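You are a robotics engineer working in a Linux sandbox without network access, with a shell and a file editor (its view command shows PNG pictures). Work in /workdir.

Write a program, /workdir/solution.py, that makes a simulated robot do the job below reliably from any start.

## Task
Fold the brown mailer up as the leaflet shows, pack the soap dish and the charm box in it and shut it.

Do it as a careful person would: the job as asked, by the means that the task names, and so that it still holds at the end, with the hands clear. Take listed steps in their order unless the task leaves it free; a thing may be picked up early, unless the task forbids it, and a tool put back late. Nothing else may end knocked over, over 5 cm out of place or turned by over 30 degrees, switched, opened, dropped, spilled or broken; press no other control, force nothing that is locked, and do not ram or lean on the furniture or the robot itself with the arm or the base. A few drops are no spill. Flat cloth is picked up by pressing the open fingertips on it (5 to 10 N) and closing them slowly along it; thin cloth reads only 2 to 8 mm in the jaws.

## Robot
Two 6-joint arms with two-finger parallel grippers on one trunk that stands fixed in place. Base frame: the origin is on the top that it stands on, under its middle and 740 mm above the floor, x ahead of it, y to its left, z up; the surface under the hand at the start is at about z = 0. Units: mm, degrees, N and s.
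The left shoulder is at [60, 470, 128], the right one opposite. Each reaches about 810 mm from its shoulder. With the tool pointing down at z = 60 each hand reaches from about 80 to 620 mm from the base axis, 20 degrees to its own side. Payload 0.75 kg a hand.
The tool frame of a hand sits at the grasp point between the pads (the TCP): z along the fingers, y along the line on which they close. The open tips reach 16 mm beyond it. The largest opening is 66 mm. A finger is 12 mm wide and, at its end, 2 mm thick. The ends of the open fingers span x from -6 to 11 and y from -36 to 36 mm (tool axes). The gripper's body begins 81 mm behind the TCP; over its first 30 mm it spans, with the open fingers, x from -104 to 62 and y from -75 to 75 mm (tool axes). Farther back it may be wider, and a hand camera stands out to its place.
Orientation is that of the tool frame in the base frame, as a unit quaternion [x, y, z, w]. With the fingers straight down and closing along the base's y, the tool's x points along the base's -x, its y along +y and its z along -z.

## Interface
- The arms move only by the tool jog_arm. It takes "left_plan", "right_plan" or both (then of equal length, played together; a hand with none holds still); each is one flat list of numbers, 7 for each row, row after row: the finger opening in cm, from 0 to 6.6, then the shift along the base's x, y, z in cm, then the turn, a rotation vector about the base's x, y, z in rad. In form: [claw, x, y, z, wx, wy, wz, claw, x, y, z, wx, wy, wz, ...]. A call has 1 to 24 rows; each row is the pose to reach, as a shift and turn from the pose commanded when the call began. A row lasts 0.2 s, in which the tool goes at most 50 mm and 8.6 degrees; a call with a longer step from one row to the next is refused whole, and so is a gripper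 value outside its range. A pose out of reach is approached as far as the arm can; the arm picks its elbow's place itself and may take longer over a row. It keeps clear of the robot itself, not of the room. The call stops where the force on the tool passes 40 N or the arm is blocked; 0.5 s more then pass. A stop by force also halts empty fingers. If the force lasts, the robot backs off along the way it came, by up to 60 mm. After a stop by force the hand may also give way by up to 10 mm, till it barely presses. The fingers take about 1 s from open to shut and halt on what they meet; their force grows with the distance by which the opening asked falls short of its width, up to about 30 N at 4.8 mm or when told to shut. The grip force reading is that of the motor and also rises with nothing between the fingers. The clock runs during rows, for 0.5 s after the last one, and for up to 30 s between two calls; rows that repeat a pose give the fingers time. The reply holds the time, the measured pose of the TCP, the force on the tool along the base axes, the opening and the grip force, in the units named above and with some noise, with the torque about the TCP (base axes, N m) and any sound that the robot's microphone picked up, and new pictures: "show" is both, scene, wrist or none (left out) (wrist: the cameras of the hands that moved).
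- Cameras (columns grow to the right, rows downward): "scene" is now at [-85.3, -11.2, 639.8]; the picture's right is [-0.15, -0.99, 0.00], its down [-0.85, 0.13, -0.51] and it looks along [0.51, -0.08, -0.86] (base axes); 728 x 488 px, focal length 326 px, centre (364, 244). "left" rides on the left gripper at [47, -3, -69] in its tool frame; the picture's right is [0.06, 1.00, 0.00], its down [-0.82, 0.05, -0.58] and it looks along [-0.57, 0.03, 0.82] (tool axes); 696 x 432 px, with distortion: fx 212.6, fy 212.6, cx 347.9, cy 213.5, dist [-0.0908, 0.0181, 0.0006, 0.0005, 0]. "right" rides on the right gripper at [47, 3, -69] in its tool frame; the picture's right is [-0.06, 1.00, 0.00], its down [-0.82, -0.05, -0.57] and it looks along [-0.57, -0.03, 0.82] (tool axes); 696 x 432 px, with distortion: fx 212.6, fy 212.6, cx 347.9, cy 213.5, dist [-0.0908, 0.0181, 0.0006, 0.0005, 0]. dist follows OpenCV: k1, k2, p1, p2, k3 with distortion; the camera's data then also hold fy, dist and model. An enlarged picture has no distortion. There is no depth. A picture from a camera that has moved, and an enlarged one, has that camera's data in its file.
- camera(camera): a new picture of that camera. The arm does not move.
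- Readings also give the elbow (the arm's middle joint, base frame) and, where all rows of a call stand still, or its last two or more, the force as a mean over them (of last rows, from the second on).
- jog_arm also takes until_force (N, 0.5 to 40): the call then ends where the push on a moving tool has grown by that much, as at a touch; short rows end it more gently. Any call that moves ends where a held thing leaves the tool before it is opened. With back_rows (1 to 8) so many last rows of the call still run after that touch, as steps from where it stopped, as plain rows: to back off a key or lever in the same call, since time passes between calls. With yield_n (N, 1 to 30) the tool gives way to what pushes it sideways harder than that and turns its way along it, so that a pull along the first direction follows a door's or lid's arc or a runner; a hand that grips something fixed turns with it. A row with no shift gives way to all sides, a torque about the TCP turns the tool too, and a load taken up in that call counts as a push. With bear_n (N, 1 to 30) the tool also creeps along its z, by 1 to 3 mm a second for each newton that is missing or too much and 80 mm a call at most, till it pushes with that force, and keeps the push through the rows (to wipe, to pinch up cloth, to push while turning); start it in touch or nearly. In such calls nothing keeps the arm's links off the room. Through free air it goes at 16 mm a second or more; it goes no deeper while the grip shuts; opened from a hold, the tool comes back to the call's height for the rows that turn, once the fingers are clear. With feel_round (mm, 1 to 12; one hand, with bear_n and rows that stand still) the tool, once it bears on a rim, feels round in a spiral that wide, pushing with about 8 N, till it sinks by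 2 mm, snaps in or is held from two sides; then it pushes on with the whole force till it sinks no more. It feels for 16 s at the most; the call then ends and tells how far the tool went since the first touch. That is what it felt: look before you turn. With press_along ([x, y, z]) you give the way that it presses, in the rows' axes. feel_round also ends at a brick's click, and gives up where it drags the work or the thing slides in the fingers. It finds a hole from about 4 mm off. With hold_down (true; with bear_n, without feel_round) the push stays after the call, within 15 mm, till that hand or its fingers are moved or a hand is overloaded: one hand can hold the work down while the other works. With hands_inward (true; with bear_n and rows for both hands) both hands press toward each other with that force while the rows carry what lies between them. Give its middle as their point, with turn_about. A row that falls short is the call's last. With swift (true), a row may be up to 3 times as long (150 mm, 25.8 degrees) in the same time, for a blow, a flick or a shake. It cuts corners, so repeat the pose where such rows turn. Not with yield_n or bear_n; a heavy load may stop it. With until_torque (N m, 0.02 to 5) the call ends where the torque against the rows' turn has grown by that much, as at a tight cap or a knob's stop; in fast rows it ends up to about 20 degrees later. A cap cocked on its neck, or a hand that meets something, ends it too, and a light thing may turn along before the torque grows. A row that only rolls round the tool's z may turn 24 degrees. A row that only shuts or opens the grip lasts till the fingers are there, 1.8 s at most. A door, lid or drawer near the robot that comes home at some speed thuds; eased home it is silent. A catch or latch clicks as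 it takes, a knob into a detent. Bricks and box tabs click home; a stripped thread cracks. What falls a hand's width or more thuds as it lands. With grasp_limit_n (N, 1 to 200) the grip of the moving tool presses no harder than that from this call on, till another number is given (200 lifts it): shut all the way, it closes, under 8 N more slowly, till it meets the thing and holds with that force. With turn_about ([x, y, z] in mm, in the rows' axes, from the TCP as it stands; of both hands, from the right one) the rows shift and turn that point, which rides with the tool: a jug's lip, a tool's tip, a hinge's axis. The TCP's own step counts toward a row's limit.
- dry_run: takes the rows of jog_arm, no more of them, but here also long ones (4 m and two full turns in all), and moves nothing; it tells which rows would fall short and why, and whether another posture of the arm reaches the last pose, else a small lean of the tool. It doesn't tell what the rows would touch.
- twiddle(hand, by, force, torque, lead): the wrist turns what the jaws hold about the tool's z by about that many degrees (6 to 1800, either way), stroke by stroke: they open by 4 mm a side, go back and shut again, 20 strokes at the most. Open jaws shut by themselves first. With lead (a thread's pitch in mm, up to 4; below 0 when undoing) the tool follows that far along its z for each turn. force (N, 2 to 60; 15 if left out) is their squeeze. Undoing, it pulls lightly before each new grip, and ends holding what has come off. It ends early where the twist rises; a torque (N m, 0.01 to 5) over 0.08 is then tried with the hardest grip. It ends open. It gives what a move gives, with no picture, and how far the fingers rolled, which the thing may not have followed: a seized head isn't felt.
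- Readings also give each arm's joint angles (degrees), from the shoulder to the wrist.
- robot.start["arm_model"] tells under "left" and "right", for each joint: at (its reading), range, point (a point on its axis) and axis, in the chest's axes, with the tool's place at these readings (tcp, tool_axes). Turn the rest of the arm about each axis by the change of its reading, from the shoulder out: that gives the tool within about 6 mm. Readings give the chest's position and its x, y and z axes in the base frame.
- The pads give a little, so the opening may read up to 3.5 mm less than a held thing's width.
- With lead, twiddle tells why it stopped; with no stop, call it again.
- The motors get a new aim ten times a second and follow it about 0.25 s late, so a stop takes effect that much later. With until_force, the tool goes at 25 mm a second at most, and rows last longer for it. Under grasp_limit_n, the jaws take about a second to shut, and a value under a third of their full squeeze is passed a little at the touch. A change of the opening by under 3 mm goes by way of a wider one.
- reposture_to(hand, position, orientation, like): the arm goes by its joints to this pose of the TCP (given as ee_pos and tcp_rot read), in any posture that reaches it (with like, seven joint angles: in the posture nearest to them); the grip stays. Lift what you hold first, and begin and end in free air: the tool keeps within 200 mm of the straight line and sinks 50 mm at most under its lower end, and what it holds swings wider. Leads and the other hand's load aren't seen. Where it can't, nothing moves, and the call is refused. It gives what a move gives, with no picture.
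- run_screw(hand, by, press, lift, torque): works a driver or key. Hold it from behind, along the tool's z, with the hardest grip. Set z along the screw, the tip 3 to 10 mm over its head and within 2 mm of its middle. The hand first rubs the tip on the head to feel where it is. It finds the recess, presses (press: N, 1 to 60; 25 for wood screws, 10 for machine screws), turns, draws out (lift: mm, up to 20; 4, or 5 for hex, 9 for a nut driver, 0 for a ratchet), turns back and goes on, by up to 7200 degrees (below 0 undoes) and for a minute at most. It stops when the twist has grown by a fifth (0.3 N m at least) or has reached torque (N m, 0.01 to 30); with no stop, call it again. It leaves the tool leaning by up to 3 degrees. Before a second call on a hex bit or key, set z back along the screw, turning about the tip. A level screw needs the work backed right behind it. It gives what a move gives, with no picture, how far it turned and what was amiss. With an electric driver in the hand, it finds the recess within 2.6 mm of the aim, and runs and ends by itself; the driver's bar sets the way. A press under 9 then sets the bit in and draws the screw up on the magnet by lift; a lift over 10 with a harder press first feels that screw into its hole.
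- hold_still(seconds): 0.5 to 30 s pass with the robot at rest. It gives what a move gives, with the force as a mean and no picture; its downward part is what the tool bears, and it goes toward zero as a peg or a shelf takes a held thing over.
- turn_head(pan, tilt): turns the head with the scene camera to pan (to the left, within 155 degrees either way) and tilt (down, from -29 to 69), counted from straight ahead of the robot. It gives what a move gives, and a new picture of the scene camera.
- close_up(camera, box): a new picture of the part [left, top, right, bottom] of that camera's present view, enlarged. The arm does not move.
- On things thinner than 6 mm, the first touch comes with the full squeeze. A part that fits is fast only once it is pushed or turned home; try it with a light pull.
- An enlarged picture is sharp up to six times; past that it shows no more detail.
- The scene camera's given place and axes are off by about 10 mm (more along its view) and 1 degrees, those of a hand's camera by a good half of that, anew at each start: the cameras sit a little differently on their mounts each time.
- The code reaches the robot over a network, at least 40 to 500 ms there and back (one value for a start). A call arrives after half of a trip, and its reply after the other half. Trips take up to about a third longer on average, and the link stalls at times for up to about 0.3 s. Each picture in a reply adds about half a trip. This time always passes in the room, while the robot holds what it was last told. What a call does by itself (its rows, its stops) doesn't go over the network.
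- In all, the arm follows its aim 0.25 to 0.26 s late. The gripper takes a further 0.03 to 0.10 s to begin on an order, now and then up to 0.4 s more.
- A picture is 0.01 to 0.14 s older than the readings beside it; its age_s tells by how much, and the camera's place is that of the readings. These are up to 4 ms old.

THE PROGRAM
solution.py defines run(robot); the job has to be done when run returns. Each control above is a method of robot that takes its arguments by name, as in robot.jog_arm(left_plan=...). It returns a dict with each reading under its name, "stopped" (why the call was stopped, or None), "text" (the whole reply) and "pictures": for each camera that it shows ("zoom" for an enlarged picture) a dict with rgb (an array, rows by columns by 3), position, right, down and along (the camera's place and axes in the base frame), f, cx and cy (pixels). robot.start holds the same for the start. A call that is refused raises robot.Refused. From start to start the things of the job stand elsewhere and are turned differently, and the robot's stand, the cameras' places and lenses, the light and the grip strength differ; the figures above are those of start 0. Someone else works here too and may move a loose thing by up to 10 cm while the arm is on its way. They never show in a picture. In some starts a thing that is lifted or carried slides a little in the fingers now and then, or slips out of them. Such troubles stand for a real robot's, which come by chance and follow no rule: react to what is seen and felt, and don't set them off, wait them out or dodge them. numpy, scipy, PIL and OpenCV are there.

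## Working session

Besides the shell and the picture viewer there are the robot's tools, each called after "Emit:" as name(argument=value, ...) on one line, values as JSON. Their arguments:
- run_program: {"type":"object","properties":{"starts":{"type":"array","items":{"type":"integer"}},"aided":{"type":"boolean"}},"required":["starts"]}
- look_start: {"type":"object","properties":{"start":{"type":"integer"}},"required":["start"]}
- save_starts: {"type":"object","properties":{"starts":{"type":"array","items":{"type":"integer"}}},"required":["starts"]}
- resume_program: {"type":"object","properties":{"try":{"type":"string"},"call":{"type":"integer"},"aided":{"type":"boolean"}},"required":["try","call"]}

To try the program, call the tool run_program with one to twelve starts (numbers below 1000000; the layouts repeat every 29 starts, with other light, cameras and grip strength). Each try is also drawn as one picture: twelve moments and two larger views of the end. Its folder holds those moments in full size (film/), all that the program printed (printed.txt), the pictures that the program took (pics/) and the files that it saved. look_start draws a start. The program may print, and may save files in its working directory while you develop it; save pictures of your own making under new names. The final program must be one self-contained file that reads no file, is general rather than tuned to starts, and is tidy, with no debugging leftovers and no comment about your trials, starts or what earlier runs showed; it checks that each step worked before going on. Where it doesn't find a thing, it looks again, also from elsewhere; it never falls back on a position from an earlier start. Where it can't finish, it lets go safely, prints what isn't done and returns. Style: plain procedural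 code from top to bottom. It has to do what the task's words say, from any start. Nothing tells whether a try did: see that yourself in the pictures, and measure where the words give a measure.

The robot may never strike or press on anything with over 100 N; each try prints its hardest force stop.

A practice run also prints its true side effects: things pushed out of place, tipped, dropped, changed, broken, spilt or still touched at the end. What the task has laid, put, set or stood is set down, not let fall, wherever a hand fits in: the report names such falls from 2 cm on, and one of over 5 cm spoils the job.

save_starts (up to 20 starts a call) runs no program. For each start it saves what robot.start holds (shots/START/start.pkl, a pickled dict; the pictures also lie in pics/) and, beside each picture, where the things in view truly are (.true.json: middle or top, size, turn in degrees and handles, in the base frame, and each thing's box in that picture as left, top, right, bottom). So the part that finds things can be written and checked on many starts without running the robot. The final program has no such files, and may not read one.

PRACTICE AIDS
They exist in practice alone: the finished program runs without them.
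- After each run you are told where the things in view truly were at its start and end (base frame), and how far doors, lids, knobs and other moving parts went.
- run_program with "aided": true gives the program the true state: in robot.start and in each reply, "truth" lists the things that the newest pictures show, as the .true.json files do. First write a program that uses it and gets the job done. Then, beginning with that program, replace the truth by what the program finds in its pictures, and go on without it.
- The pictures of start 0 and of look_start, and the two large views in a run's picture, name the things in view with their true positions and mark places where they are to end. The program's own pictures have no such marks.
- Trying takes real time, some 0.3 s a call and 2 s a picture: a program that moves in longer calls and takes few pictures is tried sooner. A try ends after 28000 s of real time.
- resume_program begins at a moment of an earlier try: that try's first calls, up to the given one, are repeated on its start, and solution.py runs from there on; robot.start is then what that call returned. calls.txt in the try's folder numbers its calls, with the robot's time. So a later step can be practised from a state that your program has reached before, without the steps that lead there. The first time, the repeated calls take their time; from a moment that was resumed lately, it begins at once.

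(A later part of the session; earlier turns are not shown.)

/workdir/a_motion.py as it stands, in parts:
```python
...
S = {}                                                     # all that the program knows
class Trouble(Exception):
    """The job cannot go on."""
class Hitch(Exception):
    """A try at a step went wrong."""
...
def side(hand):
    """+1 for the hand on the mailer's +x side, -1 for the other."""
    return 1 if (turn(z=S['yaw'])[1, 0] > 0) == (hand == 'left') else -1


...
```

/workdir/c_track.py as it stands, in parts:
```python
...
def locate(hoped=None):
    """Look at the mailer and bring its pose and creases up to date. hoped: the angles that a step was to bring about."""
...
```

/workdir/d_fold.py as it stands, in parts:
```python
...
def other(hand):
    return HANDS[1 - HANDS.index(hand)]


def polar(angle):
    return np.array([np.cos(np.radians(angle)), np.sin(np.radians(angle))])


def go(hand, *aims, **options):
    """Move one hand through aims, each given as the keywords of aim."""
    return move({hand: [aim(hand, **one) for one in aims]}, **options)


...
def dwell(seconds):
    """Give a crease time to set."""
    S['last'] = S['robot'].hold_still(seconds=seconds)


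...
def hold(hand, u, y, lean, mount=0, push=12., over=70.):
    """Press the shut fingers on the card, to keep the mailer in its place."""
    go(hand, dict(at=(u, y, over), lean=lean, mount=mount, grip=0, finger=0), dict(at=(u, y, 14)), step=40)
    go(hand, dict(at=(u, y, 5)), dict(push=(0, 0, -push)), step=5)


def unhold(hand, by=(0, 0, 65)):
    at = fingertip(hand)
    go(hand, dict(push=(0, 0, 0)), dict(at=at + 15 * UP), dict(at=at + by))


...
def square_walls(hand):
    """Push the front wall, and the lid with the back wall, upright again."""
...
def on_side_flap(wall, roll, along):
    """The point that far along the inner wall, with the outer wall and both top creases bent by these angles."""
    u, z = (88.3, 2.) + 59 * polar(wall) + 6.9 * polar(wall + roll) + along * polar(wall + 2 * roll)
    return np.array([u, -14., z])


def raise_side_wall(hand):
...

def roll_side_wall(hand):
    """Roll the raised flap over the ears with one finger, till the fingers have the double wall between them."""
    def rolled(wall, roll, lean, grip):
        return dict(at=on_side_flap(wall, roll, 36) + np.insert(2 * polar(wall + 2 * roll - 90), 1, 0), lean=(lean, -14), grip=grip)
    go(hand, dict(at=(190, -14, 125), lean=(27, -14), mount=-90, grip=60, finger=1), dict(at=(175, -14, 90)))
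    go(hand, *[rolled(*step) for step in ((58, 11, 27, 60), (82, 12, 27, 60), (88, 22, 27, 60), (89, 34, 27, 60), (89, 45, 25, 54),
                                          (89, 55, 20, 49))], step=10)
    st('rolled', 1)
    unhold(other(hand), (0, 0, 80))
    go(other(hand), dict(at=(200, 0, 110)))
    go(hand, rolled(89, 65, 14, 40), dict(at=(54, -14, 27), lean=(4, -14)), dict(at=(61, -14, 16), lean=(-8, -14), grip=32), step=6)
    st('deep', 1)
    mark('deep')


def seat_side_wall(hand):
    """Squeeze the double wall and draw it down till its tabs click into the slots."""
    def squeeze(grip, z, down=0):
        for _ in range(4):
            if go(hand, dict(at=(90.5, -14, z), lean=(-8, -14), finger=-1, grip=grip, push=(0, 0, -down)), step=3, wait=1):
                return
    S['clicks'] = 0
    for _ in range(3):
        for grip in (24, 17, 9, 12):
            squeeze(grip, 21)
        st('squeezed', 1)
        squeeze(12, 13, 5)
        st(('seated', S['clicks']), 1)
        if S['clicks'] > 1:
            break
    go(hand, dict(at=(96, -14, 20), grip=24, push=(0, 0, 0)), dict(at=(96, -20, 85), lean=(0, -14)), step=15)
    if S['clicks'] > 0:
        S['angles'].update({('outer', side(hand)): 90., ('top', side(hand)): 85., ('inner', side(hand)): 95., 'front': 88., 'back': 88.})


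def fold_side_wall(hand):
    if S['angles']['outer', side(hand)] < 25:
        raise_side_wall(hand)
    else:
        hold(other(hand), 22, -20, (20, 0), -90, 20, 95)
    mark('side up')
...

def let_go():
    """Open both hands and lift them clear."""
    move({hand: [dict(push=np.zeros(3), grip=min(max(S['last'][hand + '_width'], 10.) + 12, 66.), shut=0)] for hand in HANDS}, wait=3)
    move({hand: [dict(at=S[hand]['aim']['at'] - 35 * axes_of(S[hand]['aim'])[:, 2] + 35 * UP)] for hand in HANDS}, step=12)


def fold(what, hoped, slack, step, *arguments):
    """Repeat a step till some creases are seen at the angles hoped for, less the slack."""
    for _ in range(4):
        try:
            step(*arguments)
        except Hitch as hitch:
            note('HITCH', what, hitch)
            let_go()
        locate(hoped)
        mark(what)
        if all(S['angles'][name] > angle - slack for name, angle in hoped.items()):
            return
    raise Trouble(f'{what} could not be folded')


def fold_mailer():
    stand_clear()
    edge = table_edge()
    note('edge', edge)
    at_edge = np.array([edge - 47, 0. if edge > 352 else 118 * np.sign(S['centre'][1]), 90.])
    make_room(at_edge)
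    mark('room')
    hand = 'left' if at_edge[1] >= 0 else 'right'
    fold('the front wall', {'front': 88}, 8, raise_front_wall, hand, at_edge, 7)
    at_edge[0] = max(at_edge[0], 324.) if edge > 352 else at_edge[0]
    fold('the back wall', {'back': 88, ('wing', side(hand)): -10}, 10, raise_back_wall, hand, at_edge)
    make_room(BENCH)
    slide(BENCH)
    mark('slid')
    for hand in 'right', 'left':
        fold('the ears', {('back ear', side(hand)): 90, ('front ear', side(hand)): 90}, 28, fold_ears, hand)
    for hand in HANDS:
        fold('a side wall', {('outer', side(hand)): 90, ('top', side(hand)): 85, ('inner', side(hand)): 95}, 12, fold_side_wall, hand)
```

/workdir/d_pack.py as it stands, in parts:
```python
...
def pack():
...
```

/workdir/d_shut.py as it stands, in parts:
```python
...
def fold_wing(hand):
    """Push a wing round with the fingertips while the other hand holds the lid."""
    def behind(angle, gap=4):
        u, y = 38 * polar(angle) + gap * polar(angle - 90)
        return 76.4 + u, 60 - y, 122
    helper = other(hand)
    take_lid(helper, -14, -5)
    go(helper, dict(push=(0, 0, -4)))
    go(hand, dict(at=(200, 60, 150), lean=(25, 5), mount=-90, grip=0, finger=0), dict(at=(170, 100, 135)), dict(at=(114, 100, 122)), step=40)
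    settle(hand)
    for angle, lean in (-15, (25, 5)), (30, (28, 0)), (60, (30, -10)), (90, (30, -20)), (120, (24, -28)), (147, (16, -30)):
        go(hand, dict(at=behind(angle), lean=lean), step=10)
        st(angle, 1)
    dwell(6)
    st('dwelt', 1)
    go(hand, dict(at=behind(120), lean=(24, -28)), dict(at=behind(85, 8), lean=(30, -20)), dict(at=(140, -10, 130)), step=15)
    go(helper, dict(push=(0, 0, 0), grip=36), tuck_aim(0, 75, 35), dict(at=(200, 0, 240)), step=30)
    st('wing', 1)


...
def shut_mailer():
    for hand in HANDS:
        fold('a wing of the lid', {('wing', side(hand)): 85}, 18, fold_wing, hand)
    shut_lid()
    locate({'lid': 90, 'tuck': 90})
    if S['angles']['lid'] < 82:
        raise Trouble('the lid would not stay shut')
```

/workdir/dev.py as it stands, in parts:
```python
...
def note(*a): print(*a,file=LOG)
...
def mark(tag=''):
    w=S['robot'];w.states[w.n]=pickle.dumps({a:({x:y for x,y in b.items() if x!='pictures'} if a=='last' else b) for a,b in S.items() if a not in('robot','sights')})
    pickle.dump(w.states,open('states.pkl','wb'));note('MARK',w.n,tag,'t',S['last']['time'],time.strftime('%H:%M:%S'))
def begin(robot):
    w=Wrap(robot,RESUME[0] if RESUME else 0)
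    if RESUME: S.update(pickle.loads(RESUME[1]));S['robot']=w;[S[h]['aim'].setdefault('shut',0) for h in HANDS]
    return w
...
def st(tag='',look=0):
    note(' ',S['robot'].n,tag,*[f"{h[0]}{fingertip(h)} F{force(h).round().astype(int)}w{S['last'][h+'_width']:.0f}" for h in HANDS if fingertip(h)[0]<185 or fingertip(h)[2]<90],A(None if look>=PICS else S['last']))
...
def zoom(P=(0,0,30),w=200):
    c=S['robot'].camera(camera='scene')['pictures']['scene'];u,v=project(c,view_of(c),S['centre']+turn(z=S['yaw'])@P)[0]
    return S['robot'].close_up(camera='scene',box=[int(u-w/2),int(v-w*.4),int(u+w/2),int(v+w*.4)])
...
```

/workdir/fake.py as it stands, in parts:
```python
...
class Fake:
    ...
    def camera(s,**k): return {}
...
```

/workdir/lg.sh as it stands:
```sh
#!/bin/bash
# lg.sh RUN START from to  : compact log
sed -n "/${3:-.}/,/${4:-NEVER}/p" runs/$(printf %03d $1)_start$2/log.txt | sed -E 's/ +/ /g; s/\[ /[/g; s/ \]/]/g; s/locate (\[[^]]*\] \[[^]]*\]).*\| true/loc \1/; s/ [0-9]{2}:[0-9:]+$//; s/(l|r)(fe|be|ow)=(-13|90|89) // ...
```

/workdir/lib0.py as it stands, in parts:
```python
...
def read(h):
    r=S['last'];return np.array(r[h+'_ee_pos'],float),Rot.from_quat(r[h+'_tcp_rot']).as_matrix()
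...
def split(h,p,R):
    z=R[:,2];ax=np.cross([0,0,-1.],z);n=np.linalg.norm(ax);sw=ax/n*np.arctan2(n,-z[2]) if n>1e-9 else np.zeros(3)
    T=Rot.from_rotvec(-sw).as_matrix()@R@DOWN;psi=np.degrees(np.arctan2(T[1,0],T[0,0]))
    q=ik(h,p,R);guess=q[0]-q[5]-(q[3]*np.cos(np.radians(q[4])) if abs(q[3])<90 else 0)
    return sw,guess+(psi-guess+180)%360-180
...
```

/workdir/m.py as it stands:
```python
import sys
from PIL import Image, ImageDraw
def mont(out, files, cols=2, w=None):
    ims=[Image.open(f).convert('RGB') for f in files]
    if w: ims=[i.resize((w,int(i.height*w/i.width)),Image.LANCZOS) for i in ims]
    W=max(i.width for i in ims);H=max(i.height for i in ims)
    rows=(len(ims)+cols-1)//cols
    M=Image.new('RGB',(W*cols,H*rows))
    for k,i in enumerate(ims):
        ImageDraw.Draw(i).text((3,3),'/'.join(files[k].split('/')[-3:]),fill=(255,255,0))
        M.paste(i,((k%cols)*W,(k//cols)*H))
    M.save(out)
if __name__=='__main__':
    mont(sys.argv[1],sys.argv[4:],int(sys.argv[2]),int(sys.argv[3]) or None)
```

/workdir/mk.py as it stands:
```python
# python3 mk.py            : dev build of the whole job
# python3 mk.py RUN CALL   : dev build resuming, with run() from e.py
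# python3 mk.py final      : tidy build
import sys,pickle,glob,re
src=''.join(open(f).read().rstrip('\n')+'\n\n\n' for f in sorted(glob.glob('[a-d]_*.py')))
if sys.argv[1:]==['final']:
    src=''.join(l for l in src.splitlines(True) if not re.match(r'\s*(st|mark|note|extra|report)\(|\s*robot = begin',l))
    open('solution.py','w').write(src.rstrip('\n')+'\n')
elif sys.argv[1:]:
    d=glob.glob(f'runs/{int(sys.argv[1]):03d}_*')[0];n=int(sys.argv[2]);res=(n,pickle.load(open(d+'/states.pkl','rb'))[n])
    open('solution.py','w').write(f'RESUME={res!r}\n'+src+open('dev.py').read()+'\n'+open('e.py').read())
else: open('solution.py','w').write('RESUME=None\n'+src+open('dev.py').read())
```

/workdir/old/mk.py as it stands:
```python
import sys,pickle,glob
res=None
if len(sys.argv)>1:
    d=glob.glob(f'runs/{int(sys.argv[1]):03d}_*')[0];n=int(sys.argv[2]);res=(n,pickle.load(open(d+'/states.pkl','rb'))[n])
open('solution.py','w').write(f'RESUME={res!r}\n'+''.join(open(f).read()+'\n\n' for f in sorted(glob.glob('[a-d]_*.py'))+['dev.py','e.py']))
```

```bash
cd /workdir && W=210 ./lg.sh 80 3 'side up' 'packed' | sed -E 's/\[\([^]]*\]//' | head -48
```

```text
MARK 240 side up t 498.4
 242 front l[70.9 -59.4 42.2] F[0 -3 -1]w0 r[23.3 -15.2 3.4] F[-4 -2 18]w0 Z=114 bw=80 fw=92 lbe=84 lfe=88 rbe=86 riw=9 row=46 
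 244 back l[55. 47.2 195.1] F[2 1 0]w0 r[23.4 -15.1 3.4] F[-3 -2 18]w0 Z=115 bw=92 fw=90 lbe=84 lfe=88 l=5 rbe=88 rlwg=-2 
 247 rolled l[48.7 -13.7 55.5] F[3 1 2]w49 r[23.6 -14.9 3.4] F[-3 -2 18]w0 bw=87 fw=90 lbe=84 lfe=88 riw=22 rlwg=-2 rwt=82 
 250 deep l[59. -12.8 13.6] F[2 1 3]w35 Z=115 bw=87 fw=89 riw=57 rlwg=-2 rwt=98 
MARK 250 deep t 528.5
 | stopped in row 2 (left hand): the held thing left the tool; the commanded pose is now the measured one
 255 squeezed l[89.2 -15.5 22.1] F[2 2 0]w12 Z=115 bw=87 fw=89 riw=102 rlwg=-2 rwt=77 
 256 ('seated', 2) l[90.9 -14.3 10.5] F[0 0 4]w12 Z=115 bw=86 fw=86 riw=98 rlwg=-2 rwt=82 
 loc [248. -1.6 97.] [-1.4 0. -0.9] [10 2 2] front=88 back=86 outer1=93 top1=85 inner1=95 | lbe=83 lfe=87 riw=97 rlwg=-2 rwt=82 
MARK 261 a side wall t 542.9
 267 grip l[33.9 -54.3 34.8] F[1 1 2]w2 Z=115 bw=86 fw=86 lbe=83 lfe=87 riw=97 rlwg=-2 rwt=82 
 268 tipped l[35.4 -48.9 52.8] F[-2 -2 -1]w2 Z=116 bw=86 fw=87 lfe=87 riw=97 rlwg=-2 rwt=82 
 272 under l[35.8 -48.7 53.1] F[-2 -1 -1]w2 r[201. -9.7 3.2] F[1 2 0]w61 bw=86 fw=87 lbe=83 lfe=87 riw=97 rwt=82 
 275 set down l[34.8 -56.8 90.1] F[0 0 -2]w30 r[195.6 -10.9 3.9] F[1 1 0]w60 Z=118 fw=88 lbe=83 lfe=87 liw=3 low=3 lwt=3 riw=97 rwt=82 
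 278 scooped l[23.8 -17.5 2.3] F[-4 -3 19]w0 r[173.1 -11.9 28.3] F[2 2 -1]w31 bw=86 fw=88 lbe=83 lfe=87 liw=9 low=16 lwt=10 riw=97 rwt=82 
 279 grip l[23.7 -17.3 2.3] F[-7 -3 18]w0 r[162.8 -11.3 31.8] F[-10 -2 1]w2 bw=86 fw=88 lbe=83 lfe=87 liw=22 low=12 lwt=14 riw=97 rwt=82 
 280 up l[23.4 -15.8 4.1] F[-2 -2 21]w0 r[91.4 -9. 93.3] F[2 3 -8]w2 bw=86 fw=88 liw=6 low=82 riw=97 rwt=82 
 282 free l[24.3 -15.7 2.4] F[-3 -2 20]w0 r[148.9 -13.7 133.2] F[0 -1 -2]w40 bw=86 fw=88 lbe=84 lfe=88 liw=8 riw=97 rwt=82 
MARK 282 side up t 595.7
 284 rolled l[24.4 -15.6 2.4] F[-4 -2 20]w0 r[47.2 -16.6 60.3] F[1 2 3]w49 bw=86 fw=88 liw=21 lwt=78 riw=97 rwt=82 
 287 deep r[56.3 -15.1 19.1] F[2 2 0]w35 Z=115 bw=86 fw=88 liw=54 lwt=98 rlwg=-2 rwt=82 
MARK 287 deep t 610.2
 | stopped in row 2 (right hand): the held thing left the tool; the commanded pose is now the measured one
 292 squeezed r[88.7 -15.7 21.3] F[2 2 -1]w12 Z=116 bw=86 fw=88 liw=108 lwt=70 rlwg=-2 rwt=82 
 293 ('seated', 0) r[87.9 -15.2 12.7] F[0 1 6]w12 Z=115 bw=86 fw=84 liw=109 lwt=69 rlwg=-2 rwt=82 
 297 squeezed r[87.6 -15.5 22.9] F[2 2 0]w12 Z=116 bw=86 fw=84 liw=108 lwt=69 rlwg=-2 rwt=82 
 298 ('seated', 0) r[87. -15.7 11.1] F[-2 -1 3]w12 Z=115 bw=86 fw=84 liw=110 lwt=69 rlwg=-2 rwt=82 
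 302 squeezed r[88.3 -15.6 19.7] F[2 2 0]w12 Z=116 bw=86 fw=84 liw=109 lwt=69 rlwg=-2 rwt=82 
 303 ('seated', 0) r[87.7 -16.1 10.8] F[-1 -1 2]w12 Z=115 bw=86 fw=84 liw=110 lwt=69 rlwg=-2 rwt=82 
 loc [249.8 0.9 96.9] [1.8 2.5 -0.1] [11 2 2] front=88 back=85 outer-1=90 top-1=85 inner-1=95 | liw=107 lwt=70 riw=97 rlwg=-2 rwt=82 
MARK 308 a side wall t 639.5
 seen soap dish [203. 307.3 28.9] [203.4 308.2 29.6]
 down [-2.3 0.9 1.1]
 width 55.2
 324 set l[-37.1 6.3 14.1] F[4 0 6]w55 Z=115 bw=86 fw=84 liw=107 lwt=70 riw=97 rwt=82 
 inside {'soap dish': array([-39.6, 5.8, 2.5])}
 loc [250.2 0.3 96.7] [0.4 -0.5 -0.2] [11 16 9] front=88 back=85 | liw=107 lwt=70 riw=97 rlwg=-2 rwt=82 
MARK 332 packed t 684.5
```

```bash
cd /workdir && python3 - <<'EOF'
s=open('mk.py').read()
s=s.replace("""d=glob.glob(f'runs/{int(sys.argv[1]):03d}_*')[0]""","""d=glob.glob('runs/%03d_start%s'%(int(sys.argv[1].split(':')[0]),(sys.argv[1]+':*').split(':')[1]))[0]""")
open('mk.py','w').write(s)
EOF
cat > e.py <<'EOF'
def run(robot):
    robot=begin(robot)
    hand='right'
    def squeeze(grip, z, down=0,y=-14,lean=-14):
        for _ in range(4):
            if go(hand, dict(at=(90.5, y, z), lean=(-8, lean), finger=-1, grip=grip, push=(0, 0, -down)), step=3, wait=1):
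                return
    for grip in (24, 17, 9, 12):
        squeeze(grip, 21);st(grip,2)
    zoom((-70,-30,50),130)
    go('left',dict(at=(20,-170,70),lean=(25,-10),mount=30),wait=1);robot.camera(camera='left')
    squeeze(12,13,5);st('seat',2);note(S['clicks'])
    zoom((-70,-30,50),130);robot.camera(camera='left');robot.camera(camera='right')
EOF
python3 mk.py 80:3 287; for s in 10 15 19; do W=180 ./lg.sh 80 $s 'side up' 'packed' | grep -E 'deep l|deep r|squeezed|seated' | sed -E 's/\[\([^]]*\]//; s/Z=[0-9]+ //; s/[lr]lwg=-?[0-9]+//g' | head -11 | cut -c1-110; done
```

```text
 270 deep l[58.5 -13.6 17.9] F[4 1 4]w32 bw=87 fw=87 riw=58 rwt=98 
 275 squeezed l[89.6 -15.1 19.6] F[3 0 0]w12 bw=86 fw=86 riw=109 rwt=69 
 276 ('seated', 0) l[88.7 -15.1 11.4] F[0 1 7]w10 bw=86 fw=82 riw=110 rwt=70 
 280 squeezed l[89.9 -14.9 18.4] F[1 0 0]w12 bw=85 fw=83 riw=104 rwt=75 
 281 ('seated', 0) l[90.8 -14.9 9.3] F[0 1 2]w12 bw=85 fw=83 riw=100 rwt=80 
 285 squeezed l[90.6 -15.4 19.3] F[2 1 0]w12 bw=85 fw=83 riw=100 rwt=80 
 286 ('seated', 2) l[90.5 -15.8 9.4] F[-1 0 2]w12 bw=85 fw=83 riw=99 rwt=81 
 303 deep l[60.3 -14.6 17.2] F[3 2 0]w32 bw=91 fw=90 riw=98 rwt=81 
 307 squeezed l[89.5 -15.8 19.6] F[3 1 1]w12 bw=91 fw=90 riw=98 rwt=81 
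 308 ('seated', 0) l[89.9 -14.6 9.9] F[0 0 4]w12 bw=91 fw=89 riw=97 rwt=83 
 312 squeezed l[90. -14.5 19.9] F[3 1 0]w12 bw=91 fw=89 riw=97 rwt=83 
 231 deep l[60.2 -15. 16.5] F[4 2 3]w32 bw=88 fw=88 riw=58  rwt=98 
 236 squeezed l[90.8 -14.4 21.4] F[3 1 0]w12 bw=88 fw=88 riw=102  rwt=77 
 237 ('seated', 2) l[91.5 -14.1 9.9] F[0 1 4]w12 bw=88 fw=86 riw=97  rwt=83 
 267 deep r[63.7 -14.6 20.7] F[3 2 2]w32 bw=88 fw=89 liw=57 lwt=98  rwt=83 
 274 squeezed r[93.1 -16.1 22.1] F[3 0 1]w17 bw=88 fw=89 liw=102 lwt=77  rwt=83 
 275 ('seated', 2) r[88.3 -15.3 11.3] F[0 1 4]w12 bw=88 fw=87 liw=98 lwt=82  rwt=83 
 287 deep r[60. -12.8 16.4] F[3 2 0]w32 bw=88 fw=87 liw=97 lwt=82  rwt=83 
 291 squeezed r[89.6 -15.1 20.7] F[2 2 0]w12 bw=88 fw=87 liw=97 lwt=82  rwt=83 
 292 ('seated', 0) r[89.6 -15.1 10.3] F[0 -1 2]w12 bw=88 fw=87 liw=96 lwt=85  rwt=83 
 296 squeezed r[89.2 -16.3 21.7] F[3 2 2]w10 bw=88 fw=87 liw=96 lwt=84  rwt=83 
 297 ('seated', 0) r[90.6 -17.1 11.1] F[-1 -1 3]w13 bw=88 fw=87 liw=95 lwt=85  rwt=83 
 224 deep l[58.2 -11.3 14.6] F[1 1 2]w36 bw=87 fw=88 riw=56 rwt=98 
 229 squeezed l[90.2 -16.6 22.1] F[3 1 0]w12 bw=86 fw=88 riw=101 rwt=78 
 230 ('seated', 2) l[90.5 -15.8 10.8] F[0 0 2]w12 bw=86 fw=88 riw=98 rwt=82 
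 260 deep r[61.8 -13. 18.8] F[4 2 2]w32 bw=86 fw=89 lbe=91 liw=58 lwt=97 rwt=82 
 264 squeezed r[90.5 -12.7 24.] F[3 2 0]w12 bw=86 fw=89 liw=102 lwt=77 rwt=82 
 265 ('seated', 2) r[89. -12.9 11.9] F[0 0 5]w12 bw=86 fw=89 liw=98 lwt=83 rwt=82 
```

Emit:
resume_program(try="080_start3", call=287, aided=true)

```text
start 3: the program ran to its end; ended at 632 s after 19 calls; force stops 0; side effects: mailer left side is still touched; mailer left inner is still touched; mailer front is still touched; picture: runs/081_start3/film.png
truly, at the start (base frame, mm): brown mailer middle [214.0, -6.0, 2.0], turned 54.0 degrees; soap dish middle [199.0, 308.0, 9.0], turned 30.0 degrees; brown mailer inside top [211.0, -3.0, 3.0], turned 54.0 degrees; charm box middle [139.0, -269.0, 9.0], turned -176.0 degrees; brown mailer right inner wall middle [321.0, 143.0, 2.0], turned to 0.0 degrees (shut 90.0, open 0.0); brown mailer right wall top middle [302.0, 117.0, 2.0], turned to 0.0 degrees (shut 90.0, open 0.0); brown mailer right outer wall middle [283.0, 90.0, 2.0], turned to -0.0 degrees (shut 90.0, open 0.0); brown mailer right front ear middle [347.0, 35.0, 2.0], turned to -0.0 degrees (shut 90.0, open 0.0); brown mailer front wall middle [284.0, -55.0, 2.0], turned to 0.0 degrees (shut 90.0, open 0.0); brown mailer left front ear middle [220.0, -144.0, 2.0], turned to -0.0 degrees (shut 90.0, open 0.0); brown mailer right back ear middle [209.0, 133.0, 2.0], turned to 0.0 degrees (shut 90.0, open 0.0); brown mailer left outer wall middle [146.0, -102.0, 2.0], turned to -0.0 degrees (shut 90.0, open 0.0); brown mailer left wall top middle [127.0, -128.0, 2.0], turned to 0.0 degrees (shut 90.0, open 0.0); brown mailer right lid wing middle [132.0, 174.0,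 2.0], turned to 0.0 degrees (shut 90.0, open 0.0); brown mailer back wall middle [144.0, 44.0, 2.0], turned to -0.0 degrees (shut 90.0, open 0.0); brown mailer left inner wall middle [108.0, -155.0, 2.0], turned to 0.0 degrees (shut 90.0, open 0.0)
truly, at the end (base frame, mm): brown mailer middle [245.0, 2.0, 2.0], turned 97.0 degrees; soap dish middle [199.0, 308.0, 9.0], turned 30.0 degrees; brown mailer inside top [241.0, 1.0, 4.0], turned 97.0 degrees; charm box middle [250.0, -346.0, 9.0], turned 164.0 degrees; brown mailer left outer wall middle [256.0, -86.0, 32.0], turned to 89.6 degrees (shut 90.0, open 0.0); brown mailer left inner wall middle [255.0, -79.0, 33.0], turned to 97.0 degrees (shut 90.0, open 0.0); brown mailer left wall top middle [256.0, -83.0, 62.0], turned to 82.5 degrees (shut 90.0, open 0.0); brown mailer front wall middle [303.0, 8.0, 31.0], turned to 86.7 degrees (shut 90.0, open 0.0); brown mailer back wall middle [188.0, -5.0, 33.0], turned to 86.4 degrees (shut 90.0, open 0.0); brown mailer left lid wing middle [195.0, -104.0, 118.0], turned to 1.0 degrees (shut 90.0, open 0.0); brown mailer lid middle [183.0, -6.0, 117.0], turned to -0.0 degrees (shut 90.0, open 0.0); brown mailer right front ear middle [269.0, 90.0, 31.0], turned to 89.5 degrees (shut 90.0, open 0.0); brown mailer right inner wall middle [236.0, 82.0, 33.0], turned to 97.3 degrees (shut 90.0, open 0.0); brown mailer right outer wall middle [235.0, 90.0, 32.0], turned to 89.5 degrees (shut 90.0, open 0.0); brown mailer right wall top middle [236.0, 86.0, 62.0], turned to 81.9 degrees (shut 90.0, open 0.0); brown mailer tuck flap middle [180.0, -6.0, 198.0], turned to 0.8 degrees (shut 90.0, open 0.0)
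truly, parts that move: brown mailer right inner wall turns from 90 (shut) to 0 (open) degrees: 0 at the start, 0 to 109.6 on the way, 97.3 at the end; brown mailer right wall top turns from 90 (shut) to 0 (open) degrees: 0 at the start, -0.5 to 98 on the way, 81.9 at the end; brown mailer right outer wall turns from 90 (shut) to 0 (open) degrees: -0 at the start, -0.1 to 90.4 on the way, 89.5 at the end; brown mailer right front ear turns from 90 (shut) to 0 (open) degrees: -0 at the start, -33.1 to 150.8 on the way, 89.5 at the end; brown mailer front wall turns from 90 (shut) to 0 (open) degrees: 0 at the start, -1 to 149.8 on the way, 86.7 at the end; brown mailer left front ear turns from 90 (shut) to 0 (open) degrees: -0 at the start, -33.1 to 149.7 on the way, 89.5 at the end; brown mailer right back ear turns from 90 (shut) to 0 (open) degrees: 0 at the start, -25.9 to 146 on the way, 89.5 at the end; brown mailer left outer wall turns from 90 (shut) to 0 (open) degrees: -0 at the start, -0.1 to 90.4 on the way, 89.6 at the end
```

```bash
cd /workdir && W=170 ./lg.sh 81 3; python3 m.py v/a.png 2 600 $(ls runs/081_start3/pics/*zoom.png runs/081_start3/pics/*left.png | grep -v 000_)
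```

```text
 288 24 r[86.5 -15.4 22.5] F[-3 -3 2]w25 Z=115 bw=86 fw=88 riw=97 rlwg=-2 rwt=82 [(241, 2, 2, 96.0, 0)]
 | stopped in row 2 (right hand): the held thing left the tool; the commanded pose is now the measured one
 291 17 r[88.8 -13.5 18.4] F[-3 -3 0]w17 Z=115 bw=86 fw=87 riw=97 rlwg=-2 rwt=82 [(239, 5, 2, 97.0, 0)]
 293 9 r[89.1 -13.4 18.2] F[-4 -3 0]w10 Z=116 bw=86 fw=87 riw=97 rlwg=-2 rwt=82 [(240, -1, 2, 97.0, 0)]
 295 12 r[88.7 -16. 21.6] F[3 2 0]w12 Z=115 bw=86 fw=87 riw=97 rlwg=-2 rwt=82 [(241, 0, 2, 98.0, 0)]
 301 seat l[19.7 -168.3 63.] F[1 3 0]w0 r[88.5 -15.8 10.2] F[0 1 5]w12 Z=117 bw=86 fw=87 riw=97 rwt=82 [(245, 2, 2, 97.0, 1)]
4
```

View /workdir/v/a.png

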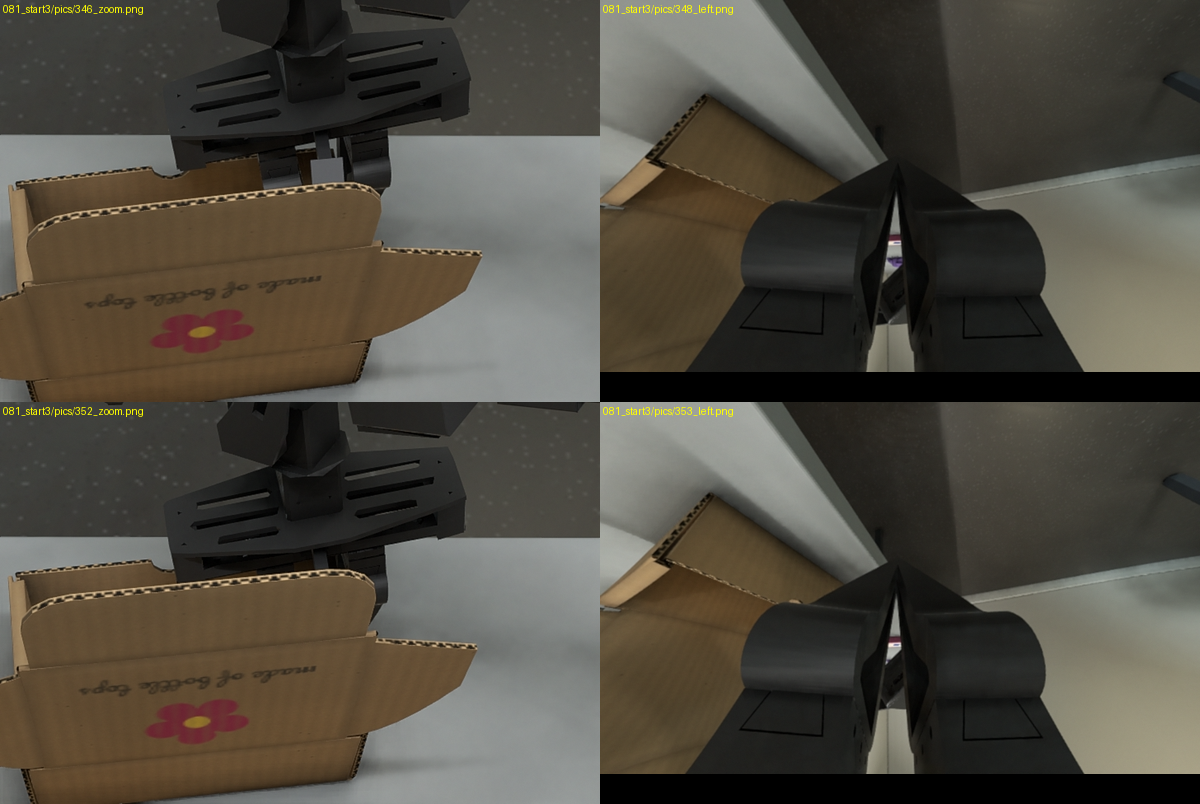

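```bash
cd /workdir && W=170 ./lg.sh 80 10 'MARK.*the front wall' 'MARK.*gripped' | grep -v -E ' (down|slid) l' | sed -E 's/[lr][fb]e=-?[0-9]+ //g'; for s in 15 19; do W=190 ./lg.sh 80 $s 'holding' | sed -E 's/(bw|fw|[lr]iw|[lr]wt|Z)=-?[0-9]+ //g; s/l\[[^]]*\] F\[[^]]*\]w0 r/r/' | cut -c1-130; done
```

```text
MARK 84 the front wall t 166.3
 loc [324.9 0.4 89.5] [0.9 0.4 -0.5] [3 2 2] front=89 back=-2 | fw=88 [(331, -4, 2, 88.0, 0)]
 98 grip r[32.4 -56.7 37.9] F[0 -1 2]w2 fw=90 [(330, -5, 2, 89.0, 1)]
 99 tipped r[37.5 -50.5 70.5] F[-1 -2 0]w2 fw=89 [(328, -8, 29, 89.0, 7)]
 103 under l[119.9 181.2 1.5] F[1 1 0]w60 r[38.1 -49.7 71.2] F[-2 -2 -1]w2 Z=12 fw=89 [(328, -8, 29, 89.0, 7)]
 109 scooped l[91.9 179.6 20.7] F[2 2 0]w30 r[23.5 172.3 6.] F[-5 -2 14]w0 Z=2 [(329, -10, 2, 92.0, 0)]
 110 grip l[93.2 179.7 19.3] F[-1 -1 1]w0 r[23.5 172.3 6.] F[-4 -2 15]w0 Z=2 [(329, -10, 2, 92.0, 0)]
HITCH the back wall a flap could not be gripped
 loc [328. -4.9 93.1] [3.1 -5.3 3.6] [3 2 2] front=89 back=-2 wing1=-7 | fw=88 [(335, -10, 2, 92.0, 0)]
MARK 116 the back wall t 224.0
 loc [327.1 -2.6 91.4] [3.1 -2.6 1.4] [3 2 2] front=89 back=-2 | fw=88 [(334, -7, 2, 90.0, 0)]
 130 grip r[35.1 -56. 37.2] F[0 -1 3]w2 fw=88 [(331, -7, 2, 91.0, 0)]
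 131 tipped r[40. -50.6 69.4] F[-3 -2 0]w2 fw=89 [(330, -11, 29, 91.0, 7)]
 135 under l[118.3 182.6 2.5] F[1 0 1]w60 r[40.4 -49.8 69.8] F[0 -2 0]w2 Z=12 fw=89 [(330, -11, 29, 91.0, 7)]
 141 scooped l[94.2 183. 18.7] F[3 2 -1]w31 r[25.6 173.4 5.8] F[-4 -2 16]w0 rlwg=40 [(332, -12, 2, 92.0, 0)]
 142 grip l[87.7 182.7 23.2] F[-12 0 -1]w2 r[25.4 173.5 5.9] F[-5 -1 14]w0 Z=2 rlwg=49 [(332, -12, 2, 92.0, 0)]
MARK 145 gripped t 283.5
 404 holding l[83. -38.3 63.7] F[4 1 19]w0 llwg=88 rlwg=83 [(244, 1, 2, 92.0, 0)]
 410 grip r[10.2 61.3 197.3] F[-4 -1 1]w2 llwg=88 rlwg=83 [(244, 1, 2, 92.0, 0)]
 411 30 r[10.8 41.8 194.8] F[2 1 0]w2 llwg=88 l=5 rlwg=83 tf=25 [(244, 0, 2, 93.0, 0)]
 412 60 r[10.9 36.8 185.1] F[1 1 1]w2 llwg=88 l=2 rlwg=83 tf=59 [(244, 0, 2, 92.0, 0)]
 413 84 r[10.9 45.4 173.3] F[0 -2 2]w2 llwg=88 l=-5 rlwg=83 tf=90 [(244, 0, 2, 92.0, 0)]
 415 tuck r[37.1 -0.4 210.] F[2 3 -1]w30 llwg=88 l=2 rlwg=83 tf=52 [(244, 0, 2, 92.0, 0)]
MARK 415 creased t 814.3
 418 (1, 56) r[10.8 25.5 192.1] F[0 0 3]w46 llwg=88 l=3 rlwg=83 tf=61 [(244, 0, 2, 92.0, 0)]
 419 (4, 75) r[10.9 14.3 180.8] F[0 0 3]w46 llwg=88 l=7 rlwg=83 tf=76 [(244, 0, 2, 92.0, 0)]
 420 (8, 95) r[10.9 5.6 165.9] F[0 0 4]w46 llwg=88 l=12 rlwg=83 tf=92 [(244, 0, 2, 92.0, 0)]
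 421 (10, 108) r[10.7 5. 158.] F[2 0 4]w46 llwg=88 l=13 rlwg=83 tf=104 [(244, 0, 2, 92.0, 0)]
 422 (11, 116) r[10.1 4.6 153.] F[0 1 5]w46 llwg=88 l=14 rlwg=83 tf=110 [(244, 0, 2, 92.0, 0)]
MARK 422 bent t 825.8
 423 pinched r[10.1 28. 152.7] F[1 0 4]w36 llwg=88 l=12 rlwg=83 tf=114 [(244, 0, 2, 92.0, 0)]
 | stopped in row 2 (right hand): the held thing left the tool; the commanded pose is now the measured one
 424 16 r[9.6 20.6 147.] F[0 0 1]w36 llwg=88 l=13 rlwg=83 tf=120 [(244, 0, 2, 92.0, 0)]
 425 25 r[9.4 -10.8 138.8] F[3 1 4]w34 llwg=88 l=21 rlwg=83 tf=118 [(244, 0, 2, 92.0, 0)]
 426 37 r[8.3 -22.5 127.9] F[5 4 7]w35 llwg=88 l=30 rlwg=84 tf=117 [(244, 0, 2, 92.0, 0)]
 | stopped in row 3 (right hand): the held thing left the tool; the commanded pose is now the measured one
 427 50 r[2.4 -12.6 122.9] F[0 0 0]w34 llwg=87 l=31 rlwg=84 tf=132 [(255, 6, 2, 94.0, 0)]
 428 60 r[-0.8 -29.8 100.9] F[-2 2 5]w34 llwg=87 l=38 rlwg=88 tf=140 [(255, 6, 1, 94.0, 0)]
 429 68 r[6.5 -43.9 74.1] F[2 2 2]w37 llwg=88 l=59 rlwg=88 tf=131 [(252, 0, 2, 94.0, 0)]
MARK 429 entered t 837.9
 430 68 r[8.8 -14.3 94.8] F[-3 -2 3]w50 llwg=88 l=64 rlwg=88 tf=104 [(250, -1, 2, 93.0, 0)]
 431 72 r[6.1 -10.6 92.7] F[-2 -1 3]w63 llwg=88 l=64 rlwg=88 tf=102 [(252, -1, 2, 93.0, 0)]
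 432 80 r[5.8 -15.1 81.8] F[-3 -1 3]w62 llwg=89 l=74 rlwg=88 tf=100 [(252, -1, 2, 93.0, 0)]
 433 88 r[5.8 -16.7 72.1] F[0 0 4]w62 llwg=89 l=83 rlwg=88 tf=96 [(252, -1, 2, 93.0, 0)]
 434 pressed r[8.2 -16.5 62.1] F[-1 -1 12]w62 llwg=89 l=91 rlwg=88 tf=88 [(251, -3, 2, 93.0, 0)]
 436 off r[10.3 -19.6 147.7] F[0 0 -2]w62 llwg=89 l=91 rlwg=88 tf=88 [(251, -4, 2, 93.0, 0)]
 loc [250.8 -2.2 92.7] [6.6 -5.1 0.1] [13 9 9] front=89 back=92 lid=103 tuck=65 | llwg=89 l=91 rlwg=88 [(251, -4, 2, 93.0, 0)]
 442 end llwg=89 l=91 rlwg=88 [(251, -4, 2, 93.0, 0)]
 371 holding l[83.9 -38.3 62.9] F[0 0 15]w0 llwg=81 rlwg=89 [(250, 7, 2, 92.0, 0)]
 377 grip r[8.8 62. 198.7] F[0 0 0]w2 llwg=81 l=4 rlwg=89 [(250, 7, 2, 92.0, 0)]
 378 30 r[9.9 42.6 195.7] F[0 0 1]w2 llwg=81 l=7 rlwg=89 tf=24 [(251, 7, 2, 93.0, 0)]
 379 60 r[9.9 36. 186.4] F[-1 0 0]w2 llwg=81 l=4 rlwg=89 tf=57 [(251, 6, 2, 93.0, 0)]
 380 84 r[10.1 42.3 174.1] F[-2 -2 2]w2 llwg=81 rlwg=89 tf=88 [(251, 6, 2, 93.0, 0)]
 382 tuck r[37.7 -2.3 212.2] F[2 3 -2]w30 llwg=81 rlwg=89 tf=50 [(251, 6, 2, 93.0, 0)]
MARK 382 creased t 828.2
 386 (1, 56) r[9.5 29.1 192.9] F[0 0 2]w46 llwg=81 l=4 rlwg=89 tf=61 [(252, 6, 2, 93.0, 0)]
 387 (4, 75) r[9.4 16.3 180.1] F[0 0 3]w46 llwg=81 l=8 rlwg=89 tf=76 [(252, 6, 2, 93.0, 0)]
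 388 (8, 95) r[9.2 8. 165.7] F[1 0 4]w46 llwg=81 l=12 rlwg=89 tf=93 [(252, 6, 2, 93.0, 0)]
 389 (10, 108) r[9.3 7.3 157.4] F[2 0 4]w46 llwg=81 l=14 rlwg=89 tf=105 [(252, 6, 2, 93.0, 0)]
 390 (11, 116) r[8.9 6.7 153.5] F[0 1 5]w46 llwg=81 l=14 rlwg=89 tf=110 [(252, 6, 2, 93.0, 0)]
MARK 390 bent t 841.4
 391 pinched r[8.5 30.5 152.4] F[0 0 5]w36 llwg=81 l=12 rlwg=89 tf=116 [(252, 6, 2, 93.0, 0)]
 392 16 r[7.1 5.2 145.9] F[1 1 1]w35 llwg=81 l=12 rlwg=89 tf=122 [(252, 6, 2, 93.0, 0)]
 393 25 r[6.7 -8.2 138.4] F[3 2 4]w35 llwg=81 l=18 rlwg=89 tf=121 [(251, 6, 2, 93.0, 0)]
 394 37 r[5.8 -20.2 127.] F[4 3 6]w34 llwg=82 l=28 rlwg=89 tf=121 [(252, 6, 2, 93.0, 0)]
 395 50 r[0.3 -21. 114.4] F[1 3 7]w34 llwg=85 l=33 rlwg=89 tf=130 [(252, 6, 2, 93.0, 0)]
 | stopped in row 2 (right hand): the held thing left the tool; the commanded pose is now the measured one
 396 60 r[4. -18.4 108.3] F[-1 -2 1]w36 llwg=88 l=46 rlwg=89 tf=124 [(252, 6, 2, 93.0, 0)]
 397 68 r[9.2 -40.5 73.4] F[1 0 2]w33 llwg=88 l=65 rlwg=89 tf=124 [(249, 1, 2, 93.0, 0)]
MARK 397 entered t 853.4
 398 68 r[9. -11.1 94.2] F[-2 -1 3]w50 llwg=88 l=67 rlwg=89 tf=103 [(245, 0, 2, 93.0, 0)]
 399 72 r[6.7 -12.1 89.3] F[-2 -1 2]w62 llwg=88 l=70 rlwg=89 tf=102 [(247, 1, 2, 93.0, 0)]
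 400 80 r[7.4 -15. 79.2] F[-3 -2 2]w63 llwg=88 l=78 rlwg=89 tf=99 [(248, 0, 2, 93.0, 0)]
 401 88 r[7.4 -16.4 68.9] F[0 0 2]w63 llwg=88 l=86 rlwg=89 tf=93 [(248, 0, 2, 93.0, 0)]
 402 pressed r[8.7 -15.7 61.4] F[0 0 12]w63 llwg=88 l=91 rlwg=89 tf=88 [(248, -1, 2, 93.0, 0)]
 404 off r[10. -17.5 146.3] F[0 -1 -1]w63 llwg=88 l=91 rlwg=89 tf=88 [(248, -1, 2, 93.0, 0)]
 loc [242.6 -3.2 93.1] [-2.5 -8.9 0.8] [12 9 8] front=90 back=92 lid=100 tuck=90 | llwg=88 l=91 rlwg=89 [(248, -1, 2, 93.0, 0)]
 410 end llwg=88 l=91 rlwg=89 [(248, -1, 2, 93.0, 0)]
```

```bash
cd /workdir && python3 - <<'EOF'
s=open('d_fold.py').read()
old=s[s.index('def roll_side_wall('):s.index('def let_go(')]
new='''def roll_side_wall(hand):
    """Roll the raised flap over the ears with one finger, till the fingers have the double wall between them."""
    def rolled(wall, roll, lean, grip):
        return dict(at=on_side_flap(wall, roll, 36) + np.insert(2 * polar(wall + 2 * roll - 90), 1, 0), lean=(lean, -14), grip=grip)
    go(hand, dict(at=(190, -14, 125), lean=(27, -14), mount=-90, grip=60, finger=1))
    if S['angles']['top', side(hand)] < 30:
        go(hand, dict(at=(175, -14, 90)))
        go(hand, *[rolled(*step) for step in ((58, 11, 27, 60), (82, 12, 27, 60), (88, 22, 27, 60), (89, 34, 27, 60), (89, 45, 25, 54),
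                                              (89, 55, 20, 49))], step=10)
    else:
        go(hand, dict(at=(92, -14, 115), lean=(10, -14), grip=66))
        for one in (dict(at=(88, -14, 72), lean=(0, -14)), dict(at=(66, -14, 60), lean=(-8, -14)), dict(at=(50, -14, 52), lean=(-4, -14), grip=50)):
            go(hand, one, step=8)
            st('again', 2)
    S['angles'].update({('top', side(hand)): 50., ('inner', side(hand)): 55.})
    st('rolled', 1)
    unhold(other(hand), (0, 0, 80))
    go(other(hand), dict(at=(200, 0, 110)))
    go(hand, rolled(89, 65, 14, 40), dict(at=(54, -11, 27), lean=(4, -14)), dict(at=(61, -7, 16), lean=(-8, -14), grip=32), step=6)
    st('deep', 1)
    mark('deep')


def seat_side_wall(hand):
    """Squeeze the double wall and draw it down till its tabs click into the slots."""
    def squeeze(grip, z, down=0):
        for _ in range(4):
            if go(hand, dict(at=(90.5, -6, z), lean=(-8, -14), finger=-1, grip=grip, push=(0, 0, -down)), step=3, wait=1):
                return
    for _ in range(3):
        for grip in (24, 17, 9, 12):
            squeeze(grip, 21)
        st('squeezed', 1)
        squeeze(12, 13, 5)
        st(('seated', S['clicks']), 1)
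        if S['clicks']:
            S['angles'].update({('top', side(hand)): 85., ('inner', side(hand)): 95.})
            go(hand, dict(at=(96, -6, 20), grip=24, push=(0, 0, 0)), dict(at=(96, -18, 85), lean=(0, -14)), step=15)
            return
    raise Hitch('the tabs did not click home')


def fold_side_wall(hand):
    if S['angles']['outer', side(hand)] < 25:
        raise_side_wall(hand)
    else:
        hold(other(hand), 22, -20, (20, 0), -90, 20, 95)
    mark('side up')
    square_walls(hand)
    roll_side_wall(hand)
    seat_side_wall(hand)


'''
s=s.replace(old,new)
old=s[s.index('def fold(what'):s.index('def fold_mailer')]
new='''def fold(what, hoped, slack, step, *arguments):
    """Repeat a step till it goes smoothly and some creases are seen at the angles hoped for, less the slack."""
    for _ in range(5):
        try:
            step(*arguments)
            smooth = True
        except Hitch as hitch:
            note('HITCH', what, hitch)
            let_go()
            smooth = False
        locate(hoped)
        mark(what)
        if smooth and all(S['angles'][name] > angle - slack for name, angle in hoped.items()):
            return
    raise Trouble(f'{what} could not be folded')


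'''
s=s.replace(old,new)
s=s.replace("""        fold('a side wall', {('outer', side(hand)): 90, ('top', side(hand)): 85, ('inner', side(hand)): 95}, 12, fold_side_wall""","""        S['clicks'] = 0
        fold('a side wall', {('outer', side(hand)): 90}, 12, fold_side_wall""")
open('d_fold.py','w').write(s)
s=open('d_shut.py').read()
s=s.replace("(147, (16, -30)):","(156, (16, -30)):")
open('d_shut.py','w').write(s)
EOF
cat > e.py <<'EOF'
def run(robot):
    robot=begin(robot)
    hand='right';S['clicks']=0
    S['angles'].update({('top', side(hand)): 50., ('inner', side(hand)): 55.})
    dwell(5);let_go();locate({('outer', side(hand)): 90});st('sprung',2);mark('sprung')
    fold('a side wall', {('outer', side(hand)): 90}, 12, fold_side_wall, hand)
    pack()
    shut_mailer();st('end',2)
EOF
python3 mk.py 80:3 287; grep -E 'dwelt|wing l|wing r| 147 ' runs/080_start{15,19}/log.txt | tail -12 | sed -E 's/ +/ /g;s/(bw|fw|[lr]iw|[lr]wt|Z)=-?[0-9]+ //g' | cut -c1-170 | grep lwg
```

```text
runs/080_start19/log.txt: 98 dwelt l[ 95.6 -39.9 73.9] F[0 2 1]w2 r[67.7 18.4 26.5] F[-3 2 12]w0 lbe=-23 lfe=-12 l=3 rbe=-23 rfe=-12 rlwg=-26 [(339, -9, 2, 89.0, 0)]
runs/080_start19/log.txt: 147 ear l[111.8 2.2 2. ] F[-2 -3 23]w0 r[131.5 7.1 43.7] F[-1 -2 -1]w0 lbe=86 lfe=-12 rbe=-10 rfe=-12 rlwg=-2 [(246, 2, 2, 92.0, 0)]
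runs/080_start19/log.txt: 337 147 l[ 45.8 34. 119.4] F[3 0 0]w0 r[ -2.9 59. 156. ] F[0 0 3]w2 l=4 rbe=90 rfe=90 rlwg=151 row=90 [(249, 4, 2, 90.0, 0)]
runs/080_start19/log.txt: 338 dwelt l[ 44.6 33.7 120.3] F[2 0 0]w0 r[ -2.8 59.6 155.9] F[-1 0 3]w2 l=4 rbe=90 rfe=90 rlwg=151 row=90 [(248, 4, 2, 91.0, 0)]
runs/080_start19/log.txt: 340 wing l[138.2 -8.6 129.4] F[-1 -1 0]w0 rbe=90 rfe=90 rlwg=89 row=90 [(248, 4, 2, 91.0, 0)]
runs/080_start19/log.txt: 360 147 l[ -4.8 60.1 156. ] F[0 0 6]w2 r[ 49.6 28. 115.8] F[ 3 0 -1]w0 lfe=90 llwg=137 low=90 l=3 rbe=90 rlwg=89 [(250, 7, 2, 92.0, 0)]
runs/080_start19/log.txt: 361 dwelt l[ -4.6 60.8 155.8] F[1 0 5]w2 r[ 47.9 28. 116.5] F[3 1 0]w0 lfe=90 llwg=138 low=90 l=3 rbe=90 rlwg=89 [(250, 7, 2, 92.0, 0)]
runs/080_start19/log.txt: 363 wing r[142.2 -12.4 126.5] F[-2 -2 0]w0 lfe=90 llwg=81 low=90 rlwg=89 row=90 [(250, 7, 2, 92.0, 0)]
```

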